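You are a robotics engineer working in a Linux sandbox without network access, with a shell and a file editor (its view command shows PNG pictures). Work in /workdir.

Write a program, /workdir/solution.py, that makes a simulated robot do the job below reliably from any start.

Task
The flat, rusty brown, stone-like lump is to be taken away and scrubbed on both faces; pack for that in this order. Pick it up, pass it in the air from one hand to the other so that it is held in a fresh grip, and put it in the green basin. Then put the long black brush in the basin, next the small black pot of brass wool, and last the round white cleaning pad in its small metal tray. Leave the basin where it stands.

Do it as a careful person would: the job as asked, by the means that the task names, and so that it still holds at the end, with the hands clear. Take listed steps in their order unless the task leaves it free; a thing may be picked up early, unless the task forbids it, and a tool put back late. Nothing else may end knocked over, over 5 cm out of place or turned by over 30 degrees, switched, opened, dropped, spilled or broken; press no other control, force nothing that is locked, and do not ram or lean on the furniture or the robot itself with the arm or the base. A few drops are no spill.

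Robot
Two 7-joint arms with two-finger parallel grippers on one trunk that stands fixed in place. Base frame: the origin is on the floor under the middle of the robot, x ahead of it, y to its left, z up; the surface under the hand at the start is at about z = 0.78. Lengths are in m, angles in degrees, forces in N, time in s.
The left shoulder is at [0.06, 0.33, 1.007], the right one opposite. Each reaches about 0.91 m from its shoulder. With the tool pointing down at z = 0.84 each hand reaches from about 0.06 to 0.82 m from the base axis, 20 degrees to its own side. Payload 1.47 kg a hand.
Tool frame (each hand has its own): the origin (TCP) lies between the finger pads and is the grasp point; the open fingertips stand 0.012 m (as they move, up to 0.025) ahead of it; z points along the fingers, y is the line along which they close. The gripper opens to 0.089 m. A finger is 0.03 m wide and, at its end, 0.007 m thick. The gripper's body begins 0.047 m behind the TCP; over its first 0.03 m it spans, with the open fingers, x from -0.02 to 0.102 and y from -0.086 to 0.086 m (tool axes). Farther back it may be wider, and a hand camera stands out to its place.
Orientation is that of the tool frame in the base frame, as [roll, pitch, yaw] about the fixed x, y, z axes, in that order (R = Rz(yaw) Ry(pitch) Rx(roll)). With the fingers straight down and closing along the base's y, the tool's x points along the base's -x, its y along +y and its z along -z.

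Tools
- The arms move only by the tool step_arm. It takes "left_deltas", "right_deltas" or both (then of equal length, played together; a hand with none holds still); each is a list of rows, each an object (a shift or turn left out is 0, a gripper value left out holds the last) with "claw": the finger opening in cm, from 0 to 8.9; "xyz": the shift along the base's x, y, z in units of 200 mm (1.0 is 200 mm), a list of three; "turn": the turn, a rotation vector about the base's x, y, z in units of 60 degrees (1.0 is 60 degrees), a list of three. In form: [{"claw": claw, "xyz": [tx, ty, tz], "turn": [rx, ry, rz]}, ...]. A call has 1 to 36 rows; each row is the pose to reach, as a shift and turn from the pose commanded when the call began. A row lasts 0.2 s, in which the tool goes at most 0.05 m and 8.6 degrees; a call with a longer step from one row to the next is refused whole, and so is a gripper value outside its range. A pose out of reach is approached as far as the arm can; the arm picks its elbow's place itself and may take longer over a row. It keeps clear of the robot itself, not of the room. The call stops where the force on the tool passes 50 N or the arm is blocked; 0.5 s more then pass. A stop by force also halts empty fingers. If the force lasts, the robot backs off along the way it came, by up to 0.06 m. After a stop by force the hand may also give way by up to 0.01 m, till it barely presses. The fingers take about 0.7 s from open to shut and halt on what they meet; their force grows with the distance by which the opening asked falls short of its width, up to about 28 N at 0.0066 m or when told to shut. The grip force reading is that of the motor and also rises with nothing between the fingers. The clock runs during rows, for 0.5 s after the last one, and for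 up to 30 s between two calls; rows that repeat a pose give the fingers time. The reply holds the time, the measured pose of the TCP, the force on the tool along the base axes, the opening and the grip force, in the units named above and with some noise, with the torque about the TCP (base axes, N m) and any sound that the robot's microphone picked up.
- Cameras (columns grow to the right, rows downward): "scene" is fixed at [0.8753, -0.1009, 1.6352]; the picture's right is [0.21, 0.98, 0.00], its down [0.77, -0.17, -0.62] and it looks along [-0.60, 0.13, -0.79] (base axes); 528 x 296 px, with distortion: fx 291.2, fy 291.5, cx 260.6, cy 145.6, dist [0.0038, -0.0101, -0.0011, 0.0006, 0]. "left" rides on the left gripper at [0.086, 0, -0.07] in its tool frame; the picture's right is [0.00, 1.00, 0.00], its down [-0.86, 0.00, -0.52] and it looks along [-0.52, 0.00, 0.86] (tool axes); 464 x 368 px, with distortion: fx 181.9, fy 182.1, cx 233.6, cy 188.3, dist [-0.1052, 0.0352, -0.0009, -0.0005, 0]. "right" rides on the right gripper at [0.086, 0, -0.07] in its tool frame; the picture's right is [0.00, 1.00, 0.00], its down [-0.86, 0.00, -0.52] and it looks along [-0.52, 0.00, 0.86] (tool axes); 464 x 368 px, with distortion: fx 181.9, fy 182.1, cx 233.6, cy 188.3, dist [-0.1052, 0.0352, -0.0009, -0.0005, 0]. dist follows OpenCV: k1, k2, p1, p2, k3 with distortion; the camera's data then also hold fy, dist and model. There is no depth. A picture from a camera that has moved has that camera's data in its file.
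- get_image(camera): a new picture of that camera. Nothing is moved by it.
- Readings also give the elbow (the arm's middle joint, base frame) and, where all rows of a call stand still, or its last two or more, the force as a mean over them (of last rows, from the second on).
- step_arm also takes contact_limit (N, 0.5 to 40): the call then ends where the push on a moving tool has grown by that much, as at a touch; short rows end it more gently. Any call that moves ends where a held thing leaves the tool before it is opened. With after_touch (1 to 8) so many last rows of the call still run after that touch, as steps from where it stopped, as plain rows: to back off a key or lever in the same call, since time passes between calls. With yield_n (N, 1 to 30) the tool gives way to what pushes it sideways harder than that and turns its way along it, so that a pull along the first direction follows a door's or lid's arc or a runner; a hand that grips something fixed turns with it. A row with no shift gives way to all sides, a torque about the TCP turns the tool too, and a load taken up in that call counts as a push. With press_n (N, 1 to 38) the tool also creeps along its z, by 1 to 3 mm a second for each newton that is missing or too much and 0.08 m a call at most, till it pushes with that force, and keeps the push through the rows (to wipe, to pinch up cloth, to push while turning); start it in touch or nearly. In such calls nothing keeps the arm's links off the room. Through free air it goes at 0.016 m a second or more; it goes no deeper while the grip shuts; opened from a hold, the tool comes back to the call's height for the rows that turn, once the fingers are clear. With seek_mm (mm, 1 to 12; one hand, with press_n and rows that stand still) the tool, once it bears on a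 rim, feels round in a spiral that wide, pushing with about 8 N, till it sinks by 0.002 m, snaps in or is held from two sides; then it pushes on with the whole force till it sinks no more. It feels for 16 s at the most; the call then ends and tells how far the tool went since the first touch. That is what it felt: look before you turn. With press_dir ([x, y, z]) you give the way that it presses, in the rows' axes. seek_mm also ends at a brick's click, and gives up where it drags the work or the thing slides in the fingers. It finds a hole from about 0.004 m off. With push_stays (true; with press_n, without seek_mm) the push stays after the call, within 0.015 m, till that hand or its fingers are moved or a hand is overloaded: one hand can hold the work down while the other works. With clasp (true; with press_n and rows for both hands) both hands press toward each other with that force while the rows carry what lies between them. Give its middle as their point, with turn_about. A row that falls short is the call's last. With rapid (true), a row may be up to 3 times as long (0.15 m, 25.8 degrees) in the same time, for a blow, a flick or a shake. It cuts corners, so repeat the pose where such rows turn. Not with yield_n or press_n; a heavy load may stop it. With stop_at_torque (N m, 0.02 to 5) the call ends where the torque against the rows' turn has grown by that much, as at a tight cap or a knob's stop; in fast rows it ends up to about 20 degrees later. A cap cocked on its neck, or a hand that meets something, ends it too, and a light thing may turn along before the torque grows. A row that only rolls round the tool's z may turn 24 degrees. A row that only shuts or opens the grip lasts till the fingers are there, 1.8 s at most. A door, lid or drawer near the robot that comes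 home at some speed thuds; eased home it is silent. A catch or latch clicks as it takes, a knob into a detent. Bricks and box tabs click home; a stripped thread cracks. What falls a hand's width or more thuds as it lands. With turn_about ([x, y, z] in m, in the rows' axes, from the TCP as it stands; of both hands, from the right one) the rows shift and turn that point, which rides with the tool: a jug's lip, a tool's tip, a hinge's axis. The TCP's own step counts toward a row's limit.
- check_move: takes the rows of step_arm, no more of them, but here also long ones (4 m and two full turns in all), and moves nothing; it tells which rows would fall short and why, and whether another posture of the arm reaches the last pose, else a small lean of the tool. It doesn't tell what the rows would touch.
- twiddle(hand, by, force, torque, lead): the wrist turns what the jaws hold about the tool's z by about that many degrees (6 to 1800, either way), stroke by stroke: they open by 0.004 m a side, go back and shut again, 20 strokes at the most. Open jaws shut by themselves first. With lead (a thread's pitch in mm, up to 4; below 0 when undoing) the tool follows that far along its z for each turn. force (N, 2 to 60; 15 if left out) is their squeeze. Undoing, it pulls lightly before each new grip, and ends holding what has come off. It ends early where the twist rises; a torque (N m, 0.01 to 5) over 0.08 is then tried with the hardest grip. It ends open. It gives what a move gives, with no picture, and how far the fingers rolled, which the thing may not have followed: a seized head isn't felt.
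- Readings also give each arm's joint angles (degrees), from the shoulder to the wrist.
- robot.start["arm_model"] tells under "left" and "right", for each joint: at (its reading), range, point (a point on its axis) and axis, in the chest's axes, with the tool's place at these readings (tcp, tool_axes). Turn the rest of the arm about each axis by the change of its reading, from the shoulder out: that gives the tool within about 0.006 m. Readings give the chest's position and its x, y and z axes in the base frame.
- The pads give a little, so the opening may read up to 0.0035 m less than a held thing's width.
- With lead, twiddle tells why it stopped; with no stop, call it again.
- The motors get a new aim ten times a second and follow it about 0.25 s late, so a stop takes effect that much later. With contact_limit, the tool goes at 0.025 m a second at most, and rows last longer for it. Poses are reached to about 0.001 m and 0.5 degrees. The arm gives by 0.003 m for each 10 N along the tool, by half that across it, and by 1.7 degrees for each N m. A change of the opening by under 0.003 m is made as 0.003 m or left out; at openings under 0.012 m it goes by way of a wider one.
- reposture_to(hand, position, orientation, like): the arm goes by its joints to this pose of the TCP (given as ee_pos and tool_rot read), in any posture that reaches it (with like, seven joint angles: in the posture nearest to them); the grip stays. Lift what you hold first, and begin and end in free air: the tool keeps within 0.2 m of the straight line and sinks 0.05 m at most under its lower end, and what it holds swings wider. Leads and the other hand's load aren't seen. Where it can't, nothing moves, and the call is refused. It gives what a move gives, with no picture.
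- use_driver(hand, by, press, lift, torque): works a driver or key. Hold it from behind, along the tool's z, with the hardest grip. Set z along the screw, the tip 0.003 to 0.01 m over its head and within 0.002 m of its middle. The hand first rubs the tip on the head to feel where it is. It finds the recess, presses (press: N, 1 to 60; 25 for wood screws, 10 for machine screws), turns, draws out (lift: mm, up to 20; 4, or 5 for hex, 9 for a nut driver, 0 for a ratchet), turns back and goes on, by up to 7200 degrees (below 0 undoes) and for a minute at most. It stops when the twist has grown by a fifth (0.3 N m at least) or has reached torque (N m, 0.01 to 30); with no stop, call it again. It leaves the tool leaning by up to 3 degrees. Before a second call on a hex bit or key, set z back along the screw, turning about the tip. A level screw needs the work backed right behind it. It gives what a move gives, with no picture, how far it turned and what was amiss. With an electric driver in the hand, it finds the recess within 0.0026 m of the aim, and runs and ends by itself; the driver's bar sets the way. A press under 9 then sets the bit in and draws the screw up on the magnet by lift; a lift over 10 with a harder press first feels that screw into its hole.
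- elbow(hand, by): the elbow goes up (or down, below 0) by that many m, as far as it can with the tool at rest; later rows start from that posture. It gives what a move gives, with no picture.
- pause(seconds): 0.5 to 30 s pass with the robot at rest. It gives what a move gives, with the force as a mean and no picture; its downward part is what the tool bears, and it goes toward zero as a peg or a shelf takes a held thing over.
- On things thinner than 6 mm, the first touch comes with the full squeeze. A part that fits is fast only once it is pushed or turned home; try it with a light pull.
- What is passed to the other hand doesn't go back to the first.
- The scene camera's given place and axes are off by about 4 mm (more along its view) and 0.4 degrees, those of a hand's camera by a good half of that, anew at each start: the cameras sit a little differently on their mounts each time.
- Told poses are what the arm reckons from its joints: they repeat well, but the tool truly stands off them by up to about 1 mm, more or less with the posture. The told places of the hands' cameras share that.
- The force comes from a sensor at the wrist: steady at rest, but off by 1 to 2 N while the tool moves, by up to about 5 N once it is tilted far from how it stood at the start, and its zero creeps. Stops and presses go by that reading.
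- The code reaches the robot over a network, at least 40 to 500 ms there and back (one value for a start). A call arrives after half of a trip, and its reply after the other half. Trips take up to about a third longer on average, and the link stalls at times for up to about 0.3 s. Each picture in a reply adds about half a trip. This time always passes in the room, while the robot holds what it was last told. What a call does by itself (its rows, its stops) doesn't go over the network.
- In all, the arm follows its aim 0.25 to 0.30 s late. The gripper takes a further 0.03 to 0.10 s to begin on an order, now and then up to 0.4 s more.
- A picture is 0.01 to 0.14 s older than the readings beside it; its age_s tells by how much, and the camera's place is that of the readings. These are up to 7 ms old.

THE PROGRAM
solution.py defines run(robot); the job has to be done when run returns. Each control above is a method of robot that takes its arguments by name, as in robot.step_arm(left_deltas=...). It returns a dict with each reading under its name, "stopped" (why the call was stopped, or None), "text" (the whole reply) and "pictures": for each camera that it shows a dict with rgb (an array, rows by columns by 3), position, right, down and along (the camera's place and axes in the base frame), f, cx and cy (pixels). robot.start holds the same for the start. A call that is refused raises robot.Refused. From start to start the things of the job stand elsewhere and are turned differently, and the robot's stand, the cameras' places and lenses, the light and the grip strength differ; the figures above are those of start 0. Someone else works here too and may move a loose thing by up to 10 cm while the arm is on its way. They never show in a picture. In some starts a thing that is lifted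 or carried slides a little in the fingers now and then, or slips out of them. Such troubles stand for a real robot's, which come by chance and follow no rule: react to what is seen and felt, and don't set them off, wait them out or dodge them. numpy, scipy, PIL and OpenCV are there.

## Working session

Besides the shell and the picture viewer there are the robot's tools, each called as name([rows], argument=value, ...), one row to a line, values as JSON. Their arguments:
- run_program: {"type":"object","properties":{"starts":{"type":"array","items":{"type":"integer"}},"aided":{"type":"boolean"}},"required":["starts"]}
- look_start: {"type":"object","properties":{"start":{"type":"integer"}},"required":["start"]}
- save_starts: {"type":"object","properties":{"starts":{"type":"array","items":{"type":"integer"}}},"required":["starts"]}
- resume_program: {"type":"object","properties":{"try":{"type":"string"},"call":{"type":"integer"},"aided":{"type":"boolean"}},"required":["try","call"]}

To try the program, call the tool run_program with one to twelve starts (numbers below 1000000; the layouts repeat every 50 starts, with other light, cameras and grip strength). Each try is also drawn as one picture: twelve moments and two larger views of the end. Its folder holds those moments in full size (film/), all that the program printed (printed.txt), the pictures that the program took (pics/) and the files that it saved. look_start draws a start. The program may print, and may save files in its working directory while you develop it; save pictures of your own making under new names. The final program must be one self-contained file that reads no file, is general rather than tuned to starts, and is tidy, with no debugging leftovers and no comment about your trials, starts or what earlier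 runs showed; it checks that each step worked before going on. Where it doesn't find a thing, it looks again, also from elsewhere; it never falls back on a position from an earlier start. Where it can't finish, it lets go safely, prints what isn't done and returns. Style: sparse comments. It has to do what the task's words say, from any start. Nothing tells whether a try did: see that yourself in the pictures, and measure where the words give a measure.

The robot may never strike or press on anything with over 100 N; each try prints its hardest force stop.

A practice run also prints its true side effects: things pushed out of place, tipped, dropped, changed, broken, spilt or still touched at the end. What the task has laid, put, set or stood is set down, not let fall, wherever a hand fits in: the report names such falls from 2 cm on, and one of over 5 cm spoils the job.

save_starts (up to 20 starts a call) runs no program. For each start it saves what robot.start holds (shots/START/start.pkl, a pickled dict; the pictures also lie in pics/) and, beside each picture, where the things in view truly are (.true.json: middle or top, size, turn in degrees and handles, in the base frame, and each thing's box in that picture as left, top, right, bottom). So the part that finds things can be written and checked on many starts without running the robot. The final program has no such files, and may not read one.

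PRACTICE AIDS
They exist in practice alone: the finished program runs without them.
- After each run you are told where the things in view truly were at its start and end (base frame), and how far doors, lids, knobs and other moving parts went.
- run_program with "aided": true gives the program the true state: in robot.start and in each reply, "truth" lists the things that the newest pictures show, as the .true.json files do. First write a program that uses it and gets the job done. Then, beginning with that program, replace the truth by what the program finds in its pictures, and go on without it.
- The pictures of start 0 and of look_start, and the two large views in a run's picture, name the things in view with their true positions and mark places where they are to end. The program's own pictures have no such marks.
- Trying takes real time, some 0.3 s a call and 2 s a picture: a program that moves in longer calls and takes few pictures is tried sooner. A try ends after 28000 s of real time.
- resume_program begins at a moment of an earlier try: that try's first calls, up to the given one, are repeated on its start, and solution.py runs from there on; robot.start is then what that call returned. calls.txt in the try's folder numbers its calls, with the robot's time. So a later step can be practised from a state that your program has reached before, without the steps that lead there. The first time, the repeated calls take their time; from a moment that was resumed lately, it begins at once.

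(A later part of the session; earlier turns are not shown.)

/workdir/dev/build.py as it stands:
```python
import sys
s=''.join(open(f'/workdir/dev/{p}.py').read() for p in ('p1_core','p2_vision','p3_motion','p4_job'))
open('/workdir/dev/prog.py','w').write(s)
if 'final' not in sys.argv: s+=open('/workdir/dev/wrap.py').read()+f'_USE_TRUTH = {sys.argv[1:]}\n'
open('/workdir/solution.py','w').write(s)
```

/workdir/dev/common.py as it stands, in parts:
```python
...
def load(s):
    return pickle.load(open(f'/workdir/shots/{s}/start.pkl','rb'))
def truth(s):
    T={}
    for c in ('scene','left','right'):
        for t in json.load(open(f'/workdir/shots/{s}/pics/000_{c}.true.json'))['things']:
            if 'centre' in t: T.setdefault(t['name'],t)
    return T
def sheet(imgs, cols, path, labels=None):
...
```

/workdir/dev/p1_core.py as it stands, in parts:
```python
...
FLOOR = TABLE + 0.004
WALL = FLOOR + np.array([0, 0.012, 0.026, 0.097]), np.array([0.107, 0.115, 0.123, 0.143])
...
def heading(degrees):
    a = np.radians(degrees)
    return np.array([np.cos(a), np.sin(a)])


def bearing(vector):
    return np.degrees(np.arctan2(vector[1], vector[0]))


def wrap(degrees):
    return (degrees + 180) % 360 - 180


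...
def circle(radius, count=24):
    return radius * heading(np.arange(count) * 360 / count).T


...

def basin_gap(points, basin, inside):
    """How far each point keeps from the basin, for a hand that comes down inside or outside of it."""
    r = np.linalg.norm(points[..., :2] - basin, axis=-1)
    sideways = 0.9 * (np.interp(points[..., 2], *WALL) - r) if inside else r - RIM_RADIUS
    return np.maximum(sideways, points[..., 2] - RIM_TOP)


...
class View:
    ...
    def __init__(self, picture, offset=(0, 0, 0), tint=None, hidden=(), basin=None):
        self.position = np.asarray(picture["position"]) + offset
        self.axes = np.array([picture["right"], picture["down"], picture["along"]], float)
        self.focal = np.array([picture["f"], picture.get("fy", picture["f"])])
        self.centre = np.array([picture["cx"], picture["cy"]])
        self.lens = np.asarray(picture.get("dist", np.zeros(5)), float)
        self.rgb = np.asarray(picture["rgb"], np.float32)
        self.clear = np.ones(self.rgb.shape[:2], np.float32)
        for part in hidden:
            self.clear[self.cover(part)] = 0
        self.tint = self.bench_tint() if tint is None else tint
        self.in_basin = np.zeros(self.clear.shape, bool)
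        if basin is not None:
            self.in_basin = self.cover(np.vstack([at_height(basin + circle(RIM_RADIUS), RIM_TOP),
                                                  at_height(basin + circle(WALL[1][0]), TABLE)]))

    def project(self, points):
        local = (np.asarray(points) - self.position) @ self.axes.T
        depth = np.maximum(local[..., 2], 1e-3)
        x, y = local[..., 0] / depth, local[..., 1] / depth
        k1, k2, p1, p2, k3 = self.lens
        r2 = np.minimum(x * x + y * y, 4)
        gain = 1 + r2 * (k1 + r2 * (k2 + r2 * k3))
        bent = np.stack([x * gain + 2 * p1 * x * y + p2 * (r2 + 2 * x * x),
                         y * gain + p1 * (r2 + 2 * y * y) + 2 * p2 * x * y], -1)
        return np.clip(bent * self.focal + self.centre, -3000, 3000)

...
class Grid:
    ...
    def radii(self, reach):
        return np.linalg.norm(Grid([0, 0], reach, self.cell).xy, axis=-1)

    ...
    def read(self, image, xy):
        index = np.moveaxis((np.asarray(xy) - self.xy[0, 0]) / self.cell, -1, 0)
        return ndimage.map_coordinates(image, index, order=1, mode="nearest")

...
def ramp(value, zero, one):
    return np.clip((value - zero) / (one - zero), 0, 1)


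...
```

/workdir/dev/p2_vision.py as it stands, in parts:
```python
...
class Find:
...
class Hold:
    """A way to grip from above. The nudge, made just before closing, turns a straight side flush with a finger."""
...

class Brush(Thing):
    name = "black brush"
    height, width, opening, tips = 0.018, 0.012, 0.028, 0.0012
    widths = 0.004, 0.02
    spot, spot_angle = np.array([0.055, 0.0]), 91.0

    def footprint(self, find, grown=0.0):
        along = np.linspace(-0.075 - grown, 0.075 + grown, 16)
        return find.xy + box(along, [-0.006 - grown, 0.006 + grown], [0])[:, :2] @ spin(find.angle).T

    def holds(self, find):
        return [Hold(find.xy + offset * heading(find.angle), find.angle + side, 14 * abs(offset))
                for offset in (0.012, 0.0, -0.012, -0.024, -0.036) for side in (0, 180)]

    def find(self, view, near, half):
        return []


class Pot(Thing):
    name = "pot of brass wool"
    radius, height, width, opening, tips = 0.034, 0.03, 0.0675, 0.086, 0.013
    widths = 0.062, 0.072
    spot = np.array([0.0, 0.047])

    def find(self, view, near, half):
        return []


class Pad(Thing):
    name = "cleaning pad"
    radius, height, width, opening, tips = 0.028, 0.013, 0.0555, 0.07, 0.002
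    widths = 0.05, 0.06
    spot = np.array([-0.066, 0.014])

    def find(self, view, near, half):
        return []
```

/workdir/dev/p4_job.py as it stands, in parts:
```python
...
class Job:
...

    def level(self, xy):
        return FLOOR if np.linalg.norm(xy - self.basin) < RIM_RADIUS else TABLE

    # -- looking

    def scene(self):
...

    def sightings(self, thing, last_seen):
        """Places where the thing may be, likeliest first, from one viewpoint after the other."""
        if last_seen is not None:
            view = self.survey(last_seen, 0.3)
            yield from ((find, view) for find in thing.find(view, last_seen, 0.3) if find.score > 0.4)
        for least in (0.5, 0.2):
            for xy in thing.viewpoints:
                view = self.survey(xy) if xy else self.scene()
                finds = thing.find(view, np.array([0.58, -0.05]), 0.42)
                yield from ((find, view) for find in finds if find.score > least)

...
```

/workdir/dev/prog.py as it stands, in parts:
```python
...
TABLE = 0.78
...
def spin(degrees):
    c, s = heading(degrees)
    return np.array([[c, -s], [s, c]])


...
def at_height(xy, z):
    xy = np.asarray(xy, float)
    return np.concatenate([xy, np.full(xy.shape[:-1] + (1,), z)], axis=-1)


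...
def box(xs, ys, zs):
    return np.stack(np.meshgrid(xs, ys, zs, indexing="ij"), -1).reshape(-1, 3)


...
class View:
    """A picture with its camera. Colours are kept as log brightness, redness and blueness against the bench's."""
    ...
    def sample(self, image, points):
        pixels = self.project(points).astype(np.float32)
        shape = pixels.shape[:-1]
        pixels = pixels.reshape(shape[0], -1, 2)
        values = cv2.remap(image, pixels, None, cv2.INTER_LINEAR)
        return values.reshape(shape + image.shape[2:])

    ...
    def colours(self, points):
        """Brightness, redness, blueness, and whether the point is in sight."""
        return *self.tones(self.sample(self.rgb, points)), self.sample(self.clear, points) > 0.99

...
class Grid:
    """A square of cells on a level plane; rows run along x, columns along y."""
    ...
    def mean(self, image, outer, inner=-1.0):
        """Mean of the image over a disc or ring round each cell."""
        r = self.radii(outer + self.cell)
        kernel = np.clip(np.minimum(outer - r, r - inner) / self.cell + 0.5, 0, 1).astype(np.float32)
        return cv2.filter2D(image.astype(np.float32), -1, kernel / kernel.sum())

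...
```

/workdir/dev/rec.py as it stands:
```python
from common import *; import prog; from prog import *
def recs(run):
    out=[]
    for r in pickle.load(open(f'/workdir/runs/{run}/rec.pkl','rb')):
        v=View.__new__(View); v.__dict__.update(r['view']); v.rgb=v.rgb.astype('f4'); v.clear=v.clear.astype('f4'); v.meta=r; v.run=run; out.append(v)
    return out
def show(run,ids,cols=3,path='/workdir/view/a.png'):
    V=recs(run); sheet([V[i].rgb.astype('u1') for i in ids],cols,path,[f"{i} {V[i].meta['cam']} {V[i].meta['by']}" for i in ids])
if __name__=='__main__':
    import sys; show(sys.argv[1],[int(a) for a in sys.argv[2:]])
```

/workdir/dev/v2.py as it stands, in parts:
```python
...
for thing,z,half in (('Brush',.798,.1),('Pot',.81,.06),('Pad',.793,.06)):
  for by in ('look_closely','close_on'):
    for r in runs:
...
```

View /workdir/view/a.png

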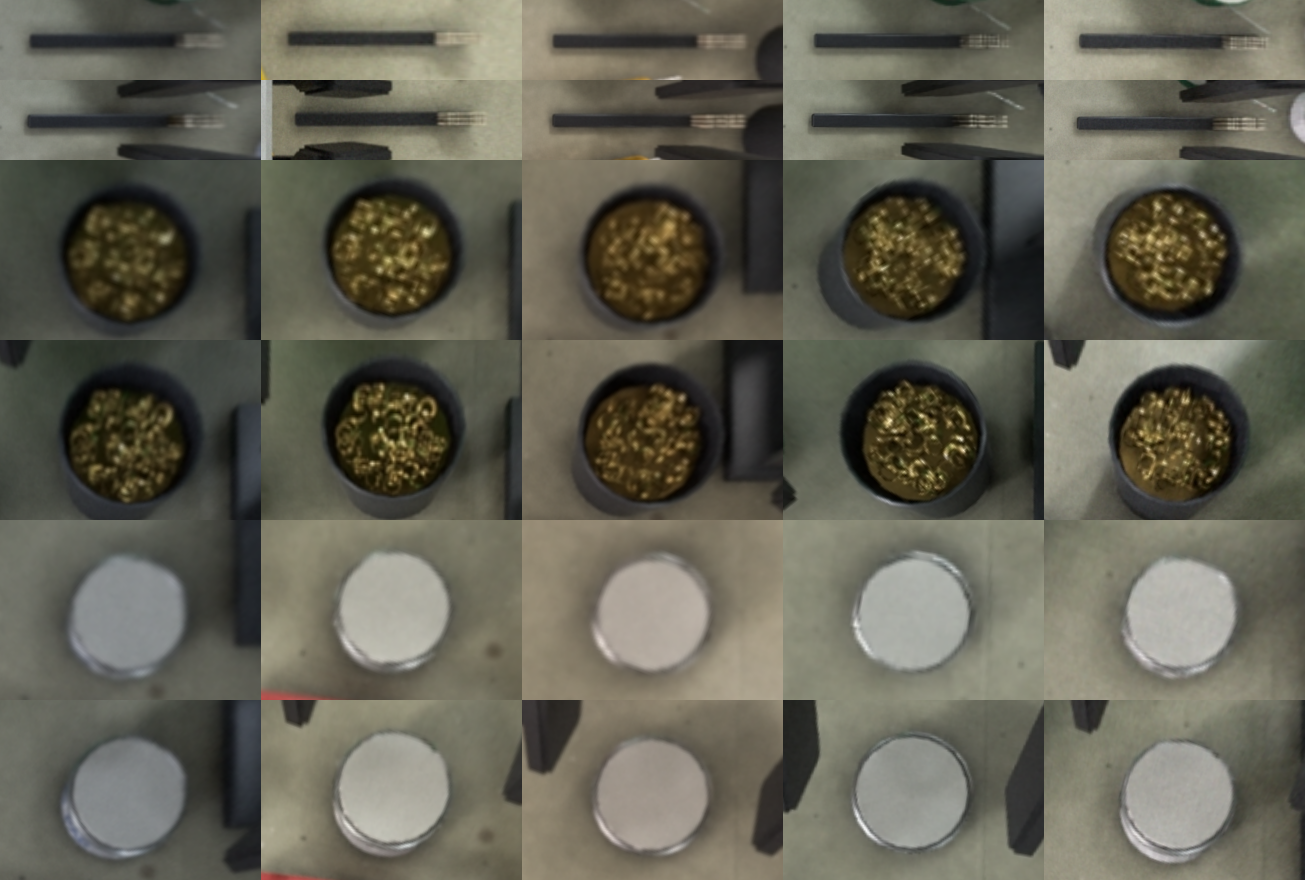

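```bash
cd /workdir/dev; ls ../shots | wc -l; cat base0.py t1.py; python - <<'E'
from rec import *
N={'Lump': 'rusty scrap iron lump', 'Brush': 'flux brush', 'Pot': 'brass wool tip cleaner', 'Pad': 'alcohol pad'}
np.set_printoptions(precision=2,suppress=True,linewidth=200)
runs=['016_start3','017_start4','017_start9','017_start19','017_start27','017_start0']
for r in runs:
  for v in recs(r):
    if v.meta['thing']=='Brush' and v.meta['by'] in('survey','close_on') and N['Brush'] in v.truth:
        t=v.truth[N['Brush']]
        def at(x,y,z): 
            P=at_height(t['centre'][:2]+box(x,y,[0])[:,:2]@spin(t['yaw']).T,z)[None]
            b,r_,bl,s=v.colours(P); return np.array([b[s].mean(),b[s].std(),r_[s].mean(),bl[s].mean()]) if s.any() else 0
        print(r,v.meta['by'],'handle',at(np.linspace(-.07,.03,30),[-.003,0,.003],.788),'head',at(np.linspace(.043,.072,30),[-.004,-.002,0,.002,.004],.796),'flank',at(np.linspace(-.07,.07,30),[-.013,.013],.788))
print(t)
E
```

```text
50
import numpy as np, cv2, pickle, time
from scipy.spatial.transform import Rotation as Rot
def rotm(rpy): return Rot.from_euler('xyz',rpy,degrees=True).as_matrix()
def down(az, tilt=0):
    a=np.radians(az); x=np.array([np.cos(a),np.sin(a),0]); z=np.array([0,0,-1.]); y=np.cross(z,x)
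    return Rot.from_rotvec(y*np.radians(tilt)).as_matrix()@np.column_stack([x,y,z])
class B:
    def __init__(s,robot):
        s.r=robot; s.last=robot.start; s.n=0
    def pose(s,h): return np.array(s.last[h+'_ee_pos']), rotm(s.last[h+'_tool_rot'])
    def rows(s,h,p,R,claw=None,step=0.04,n=None):
        p0,R0=s.pose(h); d=np.array(p)-p0; w=Rot.from_matrix((R0 if R is None else R)@R0.T).as_rotvec(degrees=True)
        n=n or int(max(1,np.ceil(np.linalg.norm(d)/step),np.ceil(np.linalg.norm(w)/8)))
        rows=[dict(xyz=list(d*k/n/0.2),turn=list(w*k/n/60)) for k in range(1,n+1)]
        if claw is not None:
            for r in rows: r['claw']=claw*100
        return rows
    def move(s,h,p,R=None,claw=None,step=0.04,**k):
        s.last=s.r.step_arm(**{h+'_deltas':s.rows(h,p,R,claw,step)},**k)
        print('move',h,np.round(p,3),'->',s.last[h+'_ee_pos'],s.last[h+'_tool_rot'],s.last[h+'_joint angles'],s.last['stopped'],list(s.last.get('pictures',{})),s.last['time'])
        return s.last
    def claw(s,h,w):
        s.last=s.r.step_arm(**{h+'_deltas':[dict(claw=w*100)]})
        print('claw',h,w,s.last[h+'_gripper_width'],s.last[h+'_gripper_force'],s.last[h+'_contact_force'],s.last['stopped'])
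    def snap(s,cam,name):
        r=s.r.get_image(camera=cam)
        pickle.dump(r,open(name+'.pkl','wb'))
        return r
def rpy(R): return [float(v) for v in Rot.from_matrix(R).as_euler('xyz',degrees=True)]
def frame(z,x):
    z=np.array(z,float); z/=np.linalg.norm(z); x=np.array(x,float); x-=z*(x@z); x/=np.linalg.norm(x); return np.column_stack([x,np.cross(z,x),z])
from common import *; from prog import *
import time
class R: pass
for s in range(0,50,4):
    r=R(); r.start=load(s); j=Job(r); T=truth(s); v=View(r.start['pictures']['scene'])
    t=time.time(); b=find_basin(v,np.array([.45,0]),.35); t1=time.time(); L=Lump().find(v,np.array([.58,-.05]),.42); t2=time.time()
    l=T['rusty scrap iron lump']
    print(s,round(b.score,2),((b.xy-T['basin']['centre'][:2])*1000).round(),[(round(f.score,2),((f.xy-l['centre'][:2])*1000).round(),round(wrap(f.angle-l['yaw'])),f.flipped) for f in L],round(t1-t,2),round(t2-t1,2))
    j.basin=b.xy
    if L: t=time.time(); g=j.plan_grip(Lump(),L[0],v); print('   ',g.pose.round(3),round(time.time()-t,2))
016_start3 survey handle [ 4.19  0.18 -0.03  0.1 ] head [ 4.54  0.06  0.02 -0.  ] flank [ 4.59  0.15  0.   -0.01]
016_start3 close_on handle [ 3.99  0.11 -0.04  0.15] head [ 4.71  0.14  0.03 -0.  ] flank [ 4.64  0.24  0.01 -0.02]
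017_start4 survey handle [ 4.34  0.32 -0.02  0.09] head [ 4.92  0.1   0.03 -0.01] flank [4.9  0.21 0.   0.  ]
017_start4 close_on handle [ 3.94  0.08 -0.02  0.14] head [ 4.9   0.16  0.03 -0.  ] flank [ 4.87  0.13  0.01 -0.01]
017_start4 survey handle [ 4.17  0.18 -0.01  0.11] head [4.77 0.16 0.03 0.  ] flank [ 4.51  0.18  0.01 -0.01]
017_start4 close_on handle [ 4.34  0.17 -0.02  0.13] head [ 4.63  0.33  0.04 -0.02] flank [ 4.48  0.19  0.01 -0.01]
017_start9 survey handle [ 4.42  0.14 -0.03  0.1 ] head [4.79 0.09 0.02 0.01] flank [ 4.82  0.1   0.   -0.01]
017_start9 close_on handle [ 3.98  0.09 -0.03  0.15] head [ 4.79  0.1   0.03 -0.01] flank [ 4.66  0.17  0.01 -0.02]
017_start19 survey handle [ 4.22  0.11 -0.04  0.12] head [ 4.69  0.18  0.03 -0.01] flank [ 4.82  0.17  0.   -0.01]
017_start19 close_on handle [ 3.95  0.07 -0.04  0.15] head [ 4.6   0.31  0.03 -0.03] flank [ 4.64  0.26  0.01 -0.02]
017_start27 survey handle [ 4.15  0.17 -0.03  0.12] head [4.54 0.27 0.02 0.01] flank [ 4.69  0.18  0.   -0.01]
017_start27 close_on handle [ 4.19  0.21 -0.03  0.13] head [ 4.81  0.16  0.02 -0.02] flank [ 4.78  0.2   0.   -0.02]
017_start0 survey handle [ 4.22  0.12 -0.04  0.12] head [4.55 0.17 0.02 0.01] flank [ 4.73  0.18  0.   -0.01]
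017_start0 close_on handle [ 4.07  0.08 -0.03  0.14] head [ 4.81  0.22  0.03 -0.01] flank [ 4.81  0.25  0.01 -0.02]
{'name': 'flux brush', 'centre': [0.62, -0.015, 0.789], 'size': [0.15, 0.012, 0.018], 'yaw': 94.0, 'tilt': 0, 'foot_top_z': [0.78, 0.798]}
```

```bash
cd /workdir/dev; cat > data.py <<'E'
from rec import *
import glob
N={'Lump': 'rusty scrap iron lump', 'Brush': 'flux brush', 'Pot': 'brass wool tip cleaner', 'Pad': 'alcohol pad'}
def allrecs(pat='0*'):
    for p in sorted(glob.glob(f'/workdir/runs/{pat}/rec.pkl')):
        run=p.split('/')[-2]
        if int(run[:3])<16: continue
        yield from recs(run)
def startviews(cams=('scene',)):
    for s in range(50):
        st=load(s); T=truth(s)
        for c in cams:
            v=View(st['pictures'][c],basin=np.array(T['basin']['centre'][:2])); v.truth=T; v.run=f'shot{s}'; v.id=c; v.meta=dict(by='start',cam=c,known=T,thing=None); yield v
E
python - <<'E'
from data import *
np.set_printoptions(precision=2,suppress=True,linewidth=200)
from collections import defaultdict
D=defaultdict(list)
def st(v,xy,z,r0,r1):
    g=Grid(xy,r1,0.001); R=np.linalg.norm(g.xy-xy,axis=-1); b,r,bl,s=v.colours(at_height(g.xy,z)); m=(R>=r0)&(R<=r1)
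    if (s&m).sum()<0.8*m.sum(): return None
    m&=s
    return np.array([np.median(b[m]),b[m].std(),np.median(r[m]),np.median(bl[m])])
for v in list(allrecs())+list(startviews()):
    for name,z,ri,(ra,rb),(rc,rd) in (('brass wool tip cleaner',.026,.021,(.029,.034),(.042,.05)),('alcohol pad',.013,.019,(.022,.025),(.034,.042)),('lid',.02,.019,(.022,.025),(.034,.042)),('solder reel',.028,.019,(.022,.025),(.034,.042)),('insulating tape',.018,.019,(.022,.025),(.034,.042))):
        t=v.truth.get(name)
        if not t or t['foot_top_z'][0]>0.801 or (name!='lid' and t['foot_top_z'][0]>0.785): continue
        xy=np.array(t['centre'][:2]); inb=v.meta.get('basin') is not None and np.linalg.norm(xy-v.meta['basin'])<.12
        if inb and v.meta['by']!='study_basin': continue
        z+=TABLE+(.004 if inb else 0)
        a,b,c=st(v,xy,z,0,ri),st(v,xy,z,ra,rb),st(v,xy,z,rc,rd)
        if a is None or b is None or c is None: continue
        D[name,'basin' if inb else 'scene' if v.meta['cam']=='scene' else 'hand'].append(np.r_[a[0]-c[0],a[1:],b[0]-c[0],b[2:]])
for k in sorted(D):
    A=np.array(D[k]); print(k,len(A)); print('   ',np.percentile(A,[1,50,99],axis=0).T.round(2).tolist())
E
```

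```text
('alcohol pad', 'basin') 8
    [[0.55, 0.55, 0.56], [0.02, 0.03, 0.04], [-0.1, -0.08, -0.08], [0.01, 0.02, 0.03], [0.4, 0.45, 0.48], [-0.11, -0.09, -0.09], [0.01, 0.02, 0.03]]
('alcohol pad', 'hand') 83
    [[0.17, 0.35, 0.55], [0.01, 0.01, 0.05], [-0.01, -0.01, -0.0], [0.07, 0.08, 0.1], [0.13, 0.32, 0.52], [-0.01, -0.01, -0.0], [0.07, 0.08, 0.09]]
('alcohol pad', 'scene') 68
    [[0.25, 0.44, 0.57], [0.01, 0.06, 0.2], [-0.02, -0.01, -0.0], [0.07, 0.08, 0.1], [0.06, 0.36, 0.5], [-0.01, -0.01, 0.0], [0.06, 0.08, 0.1]]
('brass wool tip cleaner', 'basin') 24
    [[-0.42, -0.31, 0.08], [0.19, 0.25, 0.31], [0.12, 0.14, 0.15], [-0.55, -0.52, -0.46], [-0.78, -0.54, -0.33], [-0.23, -0.16, -0.12], [-0.15, -0.08, -0.04]]
('brass wool tip cleaner', 'hand') 47
    [[-0.62, -0.27, 0.28], [0.05, 0.29, 0.44], [-0.83, 0.13, 0.17], [-0.48, -0.43, -0.23], [-1.05, -0.62, 0.06], [-0.8, -0.02, 0.02], [-0.25, 0.04, 0.13]]
('brass wool tip cleaner', 'scene') 68
    [[-0.46, -0.13, 0.18], [0.14, 0.22, 0.35], [0.11, 0.14, 0.16], [-0.47, -0.41, -0.32], [-0.66, -0.38, 0.04], [-0.02, 0.01, 0.05], [-0.1, -0.02, 0.03]]
('insulating tape', 'hand') 38
    [[-0.76, -0.42, -0.23], [0.21, 0.39, 0.44], [0.04, 0.06, 0.09], [-0.06, -0.04, -0.01], [-0.67, -0.44, -0.18], [-0.02, -0.0, 0.03], [0.04, 0.1, 0.15]]
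('insulating tape', 'scene') 54
    [[-0.81, -0.6, -0.26], [0.31, 0.38, 0.46], [0.02, 0.05, 0.09], [-0.06, -0.02, 0.04], [-0.63, -0.4, -0.14], [-0.02, 0.0, 0.03], [0.03, 0.07, 0.12]]
('lid', 'hand') 71
    [[-0.16, 0.03, 0.45], [0.11, 0.18, 0.29], [0.12, 0.32, 0.36], [-0.57, -0.39, -0.0], [-0.23, -0.05, 0.27], [0.19, 0.31, 0.35], [-0.43, -0.31, -0.06]]
('lid', 'scene') 57
    [[-0.13, 0.09, 0.55], [0.13, 0.18, 0.24], [0.12, 0.32, 0.35], [-0.51, -0.38, -0.01], [-0.16, -0.02, 0.19], [0.16, 0.3, 0.35], [-0.46, -0.32, -0.1]]
('solder reel', 'hand') 70
    [[0.22, 0.56, 0.64], [0.16, 0.25, 0.3], [-0.04, -0.02, -0.01], [0.05, 0.06, 0.07], [0.08, 0.4, 0.54], [-0.05, -0.03, -0.01], [-0.01, 0.05, 0.06]]
('solder reel', 'scene') 47
    [[0.14, 0.5, 0.67], [0.22, 0.28, 0.38], [-0.06, -0.04, -0.02], [0.01, 0.05, 0.07], [-0.14, 0.3, 0.63], [-0.08, -0.03, -0.02], [-0.04, 0.03, 0.06]]
```

```bash
cd /workdir/dev; python - <<'E'
s=open('p2_vision.py').read()
i=s.index('class Brush(Thing):')
s=s[:i]+'''class Brush(Thing):
    name = "black brush"
    height, width, opening, tips = 0.018, 0.012, 0.028, 0.0012
    widths = 0.004, 0.02
    spot, spot_angle = np.array([0.055, 0.0]), 91.0
    HANDLE, HEAD, TOP = 0.114, 0.036, 0.006

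    def footprint(self, find, grown=0.0):
        along = np.linspace(-0.075 - grown, 0.075 + grown, 16)
        return find.xy + box(along, [-0.006 - grown, 0.006 + grown], [0])[:, :2] @ spin(find.angle).T

    def holds(self, find):
        return [Hold(find.xy + offset * heading(find.angle), find.angle + side, 14 * abs(offset))
                for offset in np.arange(-0.048, 0.013, 0.012) for side in (0, 180)]

    def find(self, view, near, half):
        """Searches for the straight black handle, then for the end that bears the bristles."""
        grid = Grid(near, half + 0.08, 0.002)
        bright, _, _, seen = view.colours(at_height(grid.xy, TABLE + self.TOP))
        around = cv2.morphologyEx(bright, cv2.MORPH_CLOSE, (grid.radii(0.014) < 0.0145).astype(np.uint8))
        dark = (ramp(around - bright, 0.1, 0.4) * seen).astype(np.float32)
        angles, cells, scores = np.arange(0, 180, 5), Grid([0, 0], 0.08, grid.cell).xy, []
        for angle in angles:
            along, across = np.abs(np.moveaxis(cells @ spin(angle), -1, 0))
            bar = (along < self.HANDLE / 2) & (across < 0.005)
            border = (along < self.HANDLE / 2) & (abs(across - 0.012) < 0.003)
            ends = (abs(along - self.HANDLE / 2 - 0.012) < 0.007) & (across < 0.008)
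            kernel = bar / bar.sum() - 0.5 * border / border.sum() - 0.5 * ends / ends.sum()
            scores.append(cv2.filter2D(dark, -1, kernel.astype(np.float32)))
        best = np.argmax(scores, axis=0)
        peaks = grid.peaks(np.max(scores, axis=0), 0.04, 0.25, most=8)
        finds = [self.fit(view, grid.xy[index], angles[best[index]]) for _, index in peaks]
        return sorted(finds, key=lambda find: -find.score)

    def strip(self, view, middle, angle, along, across, height=TOP):
        """Brightness at these distances along and across a line; it is NaN where hidden."""
        points = middle + box(along, across, [0])[:, :2] @ spin(angle).T
        level = view.level(middle)
        bright, _, _, seen = view.colours(at_height(points, level + height).reshape(len(along), len(across), 3))
        return np.ma.array(bright, mask=~seen)

    def fit(self, view, middle, angle):
        half = self.HANDLE / 2
        along, core = np.linspace(-half + 0.004, half - 0.004, 28), np.array([-0.003, 0, 0.003])

        def misfit(x):
            line = view, middle + x[:2] / 1000, angle + x[2]
            sides = self.strip(*line, along, [-0.008, -0.004, 0.004, 0.008])
            ends = self.strip(*line, [-half - 0.005, -half - 0.002, -half + 0.002, -half + 0.005,
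                                      half - 0.005, half - 0.002, half + 0.002, half + 0.005], core)
            steps = np.ma.concatenate([sides[:, 0] - sides[:, 1], sides[:, 3] - sides[:, 2],
                                       (ends[[0, 1, 6, 7]] - ends[[3, 2, 5, 4]]).ravel()])
            return -np.tanh(2 * steps.filled(0.1)).mean()

        x = optimize.minimize(misfit, np.zeros(3), method="Nelder-Mead",
                              options={"initial_simplex": np.vstack([np.zeros(3), 2 * np.eye(3)]), "xatol": 0.1}).x
        middle, angle = middle + x[:2] / 1000, angle + x[2]
        return max((self.rate(view, middle, angle + turn) for turn in (0, 180)), key=lambda find: find.score)

    def rate(self, view, middle, angle):
        """How well the picture fits a brush with the middle of its handle here and its head toward this angle."""
        half, line = self.HANDLE / 2, (view, middle, angle)
        handle = self.strip(*line, np.linspace(-half + 0.006, half - 0.006, 18), [-0.012, -0.0025, 0, 0.0025, 0.012])
        core = handle[:, 1:4].mean(axis=1)
        black = np.ma.median(core)
        contrast = ramp(handle[:, [0, 4]] - core[:, None], 0.05, 0.3)
        tail = self.strip(*line, -half - np.array([0.008, 0.012]), np.linspace(-0.008, 0.008, 9))
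        head = self.strip(*line, half + np.linspace(0.006, self.HEAD - 0.002, 29),
                          [-0.012, *np.linspace(-0.005, 0.005, 7), 0.012], self.height - 0.004)
        if min(part.count() / part.size for part in (handle, tail, head)) < 0.3:
            return Find(0.0, middle, angle)
        bristles = np.abs(head[:, 1:-1] - np.ma.median(head[:, [0, -1]])).mean()
        self.dbg = (contrast.mean(), (tail - black).mean(axis=0).min(), bristles, core.std(), head[:, 1:-1].mean() - black)
        score = contrast.mean() * ramp((tail - black).mean(axis=0).min(), 0.0, 0.25)
        score *= 0.6 + 0.4 * np.tanh(bristles / 0.1)
        find = Find(float(score), middle + self.HEAD / 2 * heading(angle), angle)
        find.dbg = self.dbg
        return find


class Disc(Thing):
    """A round thing, found by the colour of its face."""

    def find(self, view, near, half):
        grid = Grid(near, half + 0.045, max(0.001, half / 200))
        bright, red, blue, seen = view.colours(at_height(grid.xy, view.level(near) + self.face))
        score = self.likeness(grid, bright, red, blue, seen)
        places = [grid.xy[index] for _, index in grid.peaks(score, 0.04, 0.2, most=6)]
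        finds = [Find(float(self.rate(view, xy)), xy) for xy in places]
        return sorted(finds, key=lambda find: -find.score)

    def rings(self, view, xy, radii, height):
        points = xy + np.multiply.outer(radii, circle(1, 32))
        *tones, seen = view.colours(at_height(points, view.level(xy) + height))
        return [np.ma.array(tone, mask=~seen) for tone in tones]


class Pot(Disc):
    name = "pot of brass wool"
    radius, height, width, opening, tips = 0.034, 0.03, 0.0675, 0.086, 0.013
    widths = 0.062, 0.072
    spot = np.array([0.0, 0.047])
    face = 0.024

    def brass(self, red, blue):
        return ramp(blue, -0.12, -0.28) * ramp(red, 0.28, 0.21) * ramp(red, -0.1, 0.0)

    def likeness(self, grid, bright, red, blue, seen):
        brass = self.brass(red, blue) * seen
        return grid.mean(brass, 0.027) - grid.mean(brass, 0.038, 0.027)

    def rate(self, view, xy):
        wool, red, blue = self.rings(view, xy, np.linspace(0.004, 0.022, 10), self.face)
        rim = self.rings(view, xy, np.linspace(0.029, 0.034, 6), self.height)[0].min(axis=0)
        if min(wool.count() / wool.size, rim.count() / rim.size) < 0.5:
            return 0.0
        return self.brass(red, blue).mean() * ramp(wool.mean() - rim, 0.0, 0.2).mean()


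class Pad(Disc):
    name = "cleaning pad"
    radius, height, width, opening, tips = 0.028, 0.013, 0.0555, 0.07, 0.002
    widths = 0.05, 0.06
    spot = np.array([-0.066, 0.014])
    face = 0.013

    def whiteness(self, red, blue):
        """White is a little bluer than the bench, also in the basin's green light."""
        return ramp(blue - red, 0.03, 0.06) * ramp(blue - red, 0.22, 0.16) * ramp(red, -0.25, -0.15)

    def likeness(self, grid, bright, red, blue, seen):
        around = cv2.morphologyEx(bright, cv2.MORPH_OPEN, np.ones((round(0.06 / grid.cell),) * 2, np.uint8))
        white = self.whiteness(red, blue) * ramp(bright - around, 0.1, 0.25) * seen
        plain = grid.mean(bright ** 2, 0.022) - grid.mean(bright, 0.022) ** 2
        return grid.mean(white, 0.026) - grid.mean(white, 0.034, 0.026) - np.sqrt(np.abs(plain))

    def rate(self, view, xy):
        face, red, blue = self.rings(view, xy, np.linspace(0.002, 0.019, 10), self.face)
        outside = self.rings(view, xy, np.linspace(0.03, 0.04, 6), self.face)[0].min(axis=0)
        if min(face.count() / face.size, outside.count() / outside.size) < 0.5:
            return 0.0
        edged = ramp(face.mean() - outside, 0.03, 0.15).mean()
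        return self.whiteness(red, blue).mean() * ramp(face.std(), 0.17, 0.06) * edged ** 2
'''
open('p2_vision.py','w').write(s)
s=open('p1_core.py').read()
s=s.replace('''        self.in_basin = np.zeros(self.clear.shape, bool)
''','''        self.basin, self.in_basin = basin, np.zeros(self.clear.shape, bool)
''')
s=s.replace('''    def project(self, points):
''','''    def level(self, xy):
        return level_at(xy, self.basin)

    def project(self, points):
''')
s=s.replace('''def basin_gap(''','''def level_at(xy, basin):
    return FLOOR if basin is not None and np.linalg.norm(xy - basin) < WALL[1][2] else TABLE


def basin_gap(''')
open('p1_core.py','w').write(s)
s=open('rec.py').read()
s=s.replace("v.meta=r;","v.meta=r; v.basin=r['basin'];")
open('rec.py','w').write(s)
E
python build.py Brush Pot Pad
cat > t3.py <<'E'
from data import *
import sys,time
from collections import defaultdict
name=sys.argv[1]; thing=getattr(prog,name)(); pat=sys.argv[2] if len(sys.argv)>2 else '0*'
D=defaultdict(list); FP=[]; miss=[]; T=defaultdict(list)
views=list(allrecs(pat))+(list(startviews()) if len(sys.argv)<=2 else [])
for v in views:
    by=v.meta['by']; mine=v.meta['thing']==name
    t=v.truth.get(N[name]) or (v.meta['known'].get(N[name]) if by!='start' else None)
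    if by in('survey','start','sightings'): near,half=np.array([.58,-.05]),.42
    elif by in('look_closely','close_on'):
        hp=v.meta[v.meta['cam']]; near=hp[:2] if not mine or not t else np.array(t['centre'][:2]); half=.14 if by=='look_closely' else .03
    elif by=='study_basin':
        near,half=v.basin,.1
    else: continue
    t0=time.time(); F=thing.find(v,near,half); T[by].append(time.time()-t0)
    hit=None
    for f in F:
        e=(f.xy-t['centre'][:2]) if t else np.ones(2)
        if np.linalg.norm(e)<(.045 if name=='Brush' else .025) and (name!='Brush' or abs(wrap(2*(f.angle-t['yaw'])))<30):
            if hit is None: hit=f,e
        else: FP.append((round(f.score,2),v.run,v.id,by,f.xy.round(2).tolist(),np.round(getattr(f,'dbg',0),2).tolist()))
    seen=N[name] in v.truth and t['foot_top_z'][0]<.786
    inb=seen and v.basin is not None and np.linalg.norm(t['centre'][:2]-v.basin)<.12
    if seen and ((mine and by!='study_basin') or by=='start' or (by=='survey' and v.meta['thing']!='Lump' and not inb) or (by=='study_basin' and inb)):
        if hit:
            f,e=hit; a=0
            if name=='Brush': e=e@spin(t['yaw']); a=wrap(f.angle-t['yaw'])
            else: e=e@spin(bearing(t['centre'][:2]-v.position[:2]))
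            D[by].append((f.score,*(e*1000),a))
            if f.score<.6 or abs(a)>8: miss.append((round(f.score,2),v.run,v.id,by,(e*1000).round().tolist(),round(a),np.round(getattr(f,'dbg',0),2).tolist()))
        else: miss.append((0,v.run,v.id,by))
for by,A in D.items(): print(by,len(A),'t %.2f'%np.mean(T[by]),np.percentile(A,[0,10,50,90,100],axis=0).T.round(2).tolist())
print('weak',len(miss)); [print('  ',m) for m in sorted(miss,key=lambda m:(m[3]=='start',m[0]))[:14]]
print('FP'); [print('  ',m) for m in sorted(FP,reverse=True)[:8]]
E
python t3.py Pot; python t3.py Pad
```

```text
survey 17 t 0.11 [[0.0, 0.0, 0.98, 1.0, 1.0], [-5.72, -5.56, -1.61, 0.02, 0.23], [-11.89, -3.99, -1.67, 4.11, 4.91], [0.0, 0.0, 0.0, 0.0, 0.0]]
look_closely 8 t 0.06 [[0.95, 0.95, 0.98, 1.0, 1.0], [-3.31, -3.17, -1.79, 0.11, 0.37], [-3.21, -2.85, -1.1, 0.08, 0.27], [0.0, 0.0, 0.0, 0.0, 0.0]]
close_on 8 t 0.01 [[0.94, 0.95, 0.97, 0.99, 0.99], [-4.01, -3.62, -2.27, -0.39, 0.0], [-3.59, -2.85, -1.17, 0.8, 2.66], [0.0, 0.0, 0.0, 0.0, 0.0]]
study_basin 24 t 0.04 [[0.93, 0.95, 0.98, 0.99, 1.0], [-3.59, -2.64, -0.9, 0.03, 0.83], [-5.47, -3.36, -0.96, 0.46, 2.3], [0.0, 0.0, 0.0, 0.0, 0.0]]
start 50 t 0.12 [[0.82, 0.87, 0.96, 0.99, 1.0], [-7.04, -4.38, 2.18, 10.12, 12.47], [-10.95, -3.45, 3.21, 8.71, 17.24], [0.0, 0.0, 0.0, 0.0, 0.0]]
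weak 4
   (0.0, '017_start0', 20, 'survey', [-0.0, 4.0], 0, 0)
   (0.0, '017_start4', 13, 'survey', [-6.0, -12.0], 0, 0)
   (0.0, '017_start4', 18, 'survey', [-0.0, 4.0], 0, 0)
   (0.4, '017_start21', 14, 'survey', [-4.0, 2.0], 0, 0)
FP
   (0.67, 'shot44', 'scene', 'start', [0.72, -0.01], 0)
   (0.6, 'shot36', 'scene', 'start', [0.67, -0.02], 0)
   (0.6, '017_start44', 2, 'sightings', [0.72, -0.01], 0)
   (0.59, 'shot7', 'scene', 'start', [0.68, 0.04], 0)
   (0.59, 'shot46', 'scene', 'start', [0.72, -0.01], 0)
   (0.57, 'shot40', 'scene', 'start', [0.69, 0.05], 0)
   (0.57, '016_start3', 2, 'sightings', [0.67, -0.01], 0)
   (0.55, 'shot32', 'scene', 'start', [0.73, 0.04], 0)
survey 28 t 0.10 [[0.95, 0.99, 1.0, 1.0, 1.0], [-2.76, -2.71, 0.59, 1.73, 2.35], [-5.37, -3.44, -1.03, 0.23, 1.62], [0.0, 0.0, 0.0, 0.0, 0.0]]
look_closely 13 t 0.09 [[1.0, 1.0, 1.0, 1.0, 1.0], [-3.72, -3.0, -1.23, 0.38, 2.13], [-3.7, -3.18, -0.93, 0.21, 1.58], [0.0, 0.0, 0.0, 0.0, 0.0]]
close_on 12 t 0.02 [[1.0, 1.0, 1.0, 1.0, 1.0], [-4.48, -4.03, -2.01, -0.96, 0.36], [-3.68, -2.07, -0.44, 0.64, 2.21], [0.0, 0.0, 0.0, 0.0, 0.0]]
study_basin 8 t 0.05 [[1.0, 1.0, 1.0, 1.0, 1.0], [-3.11, -3.11, -2.44, 0.07, 0.08], [-3.0, -2.45, -1.45, 0.58, 0.58], [0.0, 0.0, 0.0, 0.0, 0.0]]
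start 50 t 0.11 [[0.96, 1.0, 1.0, 1.0, 1.0], [-9.52, -6.37, 0.21, 8.02, 12.58], [-10.31, -2.86, 2.26, 8.68, 17.11], [0.0, 0.0, 0.0, 0.0, 0.0]]
weak 0
FP
   (0.92, '017_start4', 13, 'survey', [0.48, 0.3], 0)
   (0.72, '017_start19', 3, 'look_closely', [0.13, -0.31], 0)
   (0.67, 'shot47', 'scene', 'start', [0.91, 0.41], 0)
   (0.66, 'shot30', 'scene', 'start', [0.12, -0.31], 0)
   (0.64, 'shot2', 'scene', 'start', [0.12, -0.24], 0)
   (0.61, 'shot47', 'scene', 'start', [0.12, -0.36], 0)
   (0.6, 'shot49', 'scene', 'start', [0.12, -0.36], 0)
   (0.6, 'shot17', 'scene', 'start', [0.88, 0.37], 0)
```

```bash
cd /workdir/dev; time python t3.py Brush
```

```text
survey 9 t 1.22 [[0.8, 0.86, 0.91, 0.98, 0.98], [1.7, 1.94, 2.88, 5.95, 6.93], [-3.61, -3.16, -1.56, 3.09, 3.24], [-0.69, -0.59, -0.09, 0.1, 0.13]]
look_closely 9 t 0.57 [[0.83, 0.87, 0.93, 0.97, 0.99], [-3.44, -0.36, 1.17, 3.01, 3.13], [-2.77, -2.61, -0.93, 1.97, 4.56], [-0.9, -0.57, -0.04, 0.22, 0.54]]
close_on 9 t 0.42 [[0.86, 0.87, 0.97, 0.99, 1.0], [-15.27, -12.22, 0.49, 3.78, 4.76], [-2.86, -2.43, -1.18, 1.62, 4.7], [-0.98, -0.34, 0.09, 35.81, 178.25]]
study_basin 40 t 0.39 [[0.66, 0.92, 0.96, 1.0, 1.0], [-3.23, 2.01, 3.68, 5.33, 6.54], [-4.24, -2.18, -0.45, 2.28, 2.58], [-177.55, -0.64, -0.22, 0.55, 1.01]]
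start 49 t 1.41 [[0.29, 0.91, 0.97, 1.0, 1.0], [-12.63, -5.29, -0.11, 9.31, 17.68], [-8.74, -6.26, 1.25, 6.92, 33.89], [-172.85, -0.19, 0.27, 179.04, 179.59]]
weak 12
   (0.66, '017_start9', 17, 'study_basin', [-3.0, 3.0], -178, [1.0, 0.17, 0.44, 0.04, 0.27])
   (0.88, '017_start4', 11, 'close_on', [-11.0, 1.0], 178, [0.88, 0.98, 0.7, 0.3, 0.05])
   (0, 'shot5', 'scene', 'start')
   (0.29, 'shot29', 'scene', 'start', [5.0, 1.0], 0, [1.0, 0.08, 0.11, 0.11, 0.68])
   (0.95, 'shot42', 'scene', 'start', [-1.0, 4.0], 179, [0.97, 0.75, 0.19, 0.3, 0.81])
   (0.97, 'shot38', 'scene', 'start', [-5.0, 13.0], 179, [0.97, 0.62, 0.4, 0.19, 0.43])
   (0.99, 'shot14', 'scene', 'start', [12.0, -2.0], 179, [0.99, 0.64, 0.49, 0.1, 0.51])
   (0.99, 'shot36', 'scene', 'start', [-13.0, 4.0], 179, [0.99, 0.54, 0.46, 0.17, 0.41])
   (1.0, 'shot6', 'scene', 'start', [-6.0, -9.0], 180, [1.0, 0.32, 0.36, 0.18, 0.56])
   (1.0, 'shot13', 'scene', 'start', [18.0, 34.0], -173, [1.0, 0.75, 0.54, 0.06, 0.71])
   (1.0, 'shot25', 'scene', 'start', [-2.0, 2.0], 179, [1.0, 0.65, 0.38, 0.18, 0.53])
   (1.0, 'shot40', 'scene', 'start', [-1.0, -8.0], 179, [1.0, 0.72, 0.51, 0.18, 0.42])
FP
   (1.0, 'shot9', 'scene', 'start', [0.87, -0.04], [1.0, 0.47, 0.38, 0.17, 0.38])
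   (1.0, 'shot9', 'scene', 'start', [0.86, -0.04], [1.0, 0.82, 0.29, 0.08, 0.49])
   (1.0, 'shot7', 'scene', 'start', [0.58, 0.3], [1.0, 0.92, 0.44, 0.1, 0.5])
   (1.0, 'shot6', 'scene', 'start', [0.65, -0.13], [1.0, 0.57, 0.26, 0.07, 0.48])
   (1.0, 'shot44', 'scene', 'start', [0.69, -0.15], [1.0, 0.53, 0.32, 0.05, 0.27])
   (1.0, 'shot43', 'scene', 'start', [0.65, -0.13], [1.0, 0.71, 0.8, 0.11, -0.1])
   (1.0, 'shot40', 'scene', 'start', [0.65, -0.09], [1.0, 0.63, 0.37, 0.07, 0.29])
   (1.0, 'shot4', 'scene', 'start', [0.86, 0.0], [1.0, 0.83, 0.37, 0.12, 0.41])
real	3m9.880s
user	2m59.762s
sys	0m7.699s
```

```bash
cd /workdir/dev; cat > t4.py <<'E'
from data import *
import sys
thing=Brush(); C=[]
for v in list(allrecs())+list(startviews())[::3]:
    by=v.meta['by']
    t=v.truth.get(N['Brush']) or v.meta['known'].get(N['Brush'])
    if by in('survey','start'): near,half=np.array([.58,-.05]),.42
    elif by in('look_closely','close_on') and v.meta['thing']!='Lump': near,half=v.meta[v.meta['cam']][:2],.14
    elif by=='study_basin' and v.id%3==0: near,half=v.basin,.1
    else: continue
    for f in thing.find(v,near,half):
        true=bool(t) and np.linalg.norm(f.xy-t['centre'][:2])<.045 and abs(wrap(2*(f.angle-t['yaw'])))<20
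        C.append((v.run,v.id,by,true,f.score,f.xy-.018*heading(f.angle),f.angle,t and t['yaw']))
pickle.dump(C,open('brushc.pkl','wb'))
E
time python t4.py; python - <<'E'
from data import *
C=pickle.load(open('brushc.pkl','rb'))
V={(v.run,v.id):v for v in allrecs()}
C=[c for c in C if c[2]!='start']
F=sorted([c for c in C if not c[3]],key=lambda c:-c[4])[:90:2]+[c for c in C if c[3]][::6][:20]
I=[];L=[]
for c in F:
    v=V[c[0],c[1]]; g=Grid([0,0],.11,.11/130).xy[100:160]
    P=at_height(c[5]+g@spin(c[6]-90).T,.786)
    I.append((v.sample(v.rgb,P)*(.5+.5*v.sample(v.clear,P))[...,None]).astype('u1'));L.append(f'{c[4]:.2f} {c[2][:6]} {c[3]}')
sheet(I,5,'/workdir/view/a.png',L)
E
```

```text
real	1m53.085s
user	1m44.889s
sys	0m4.816s
```

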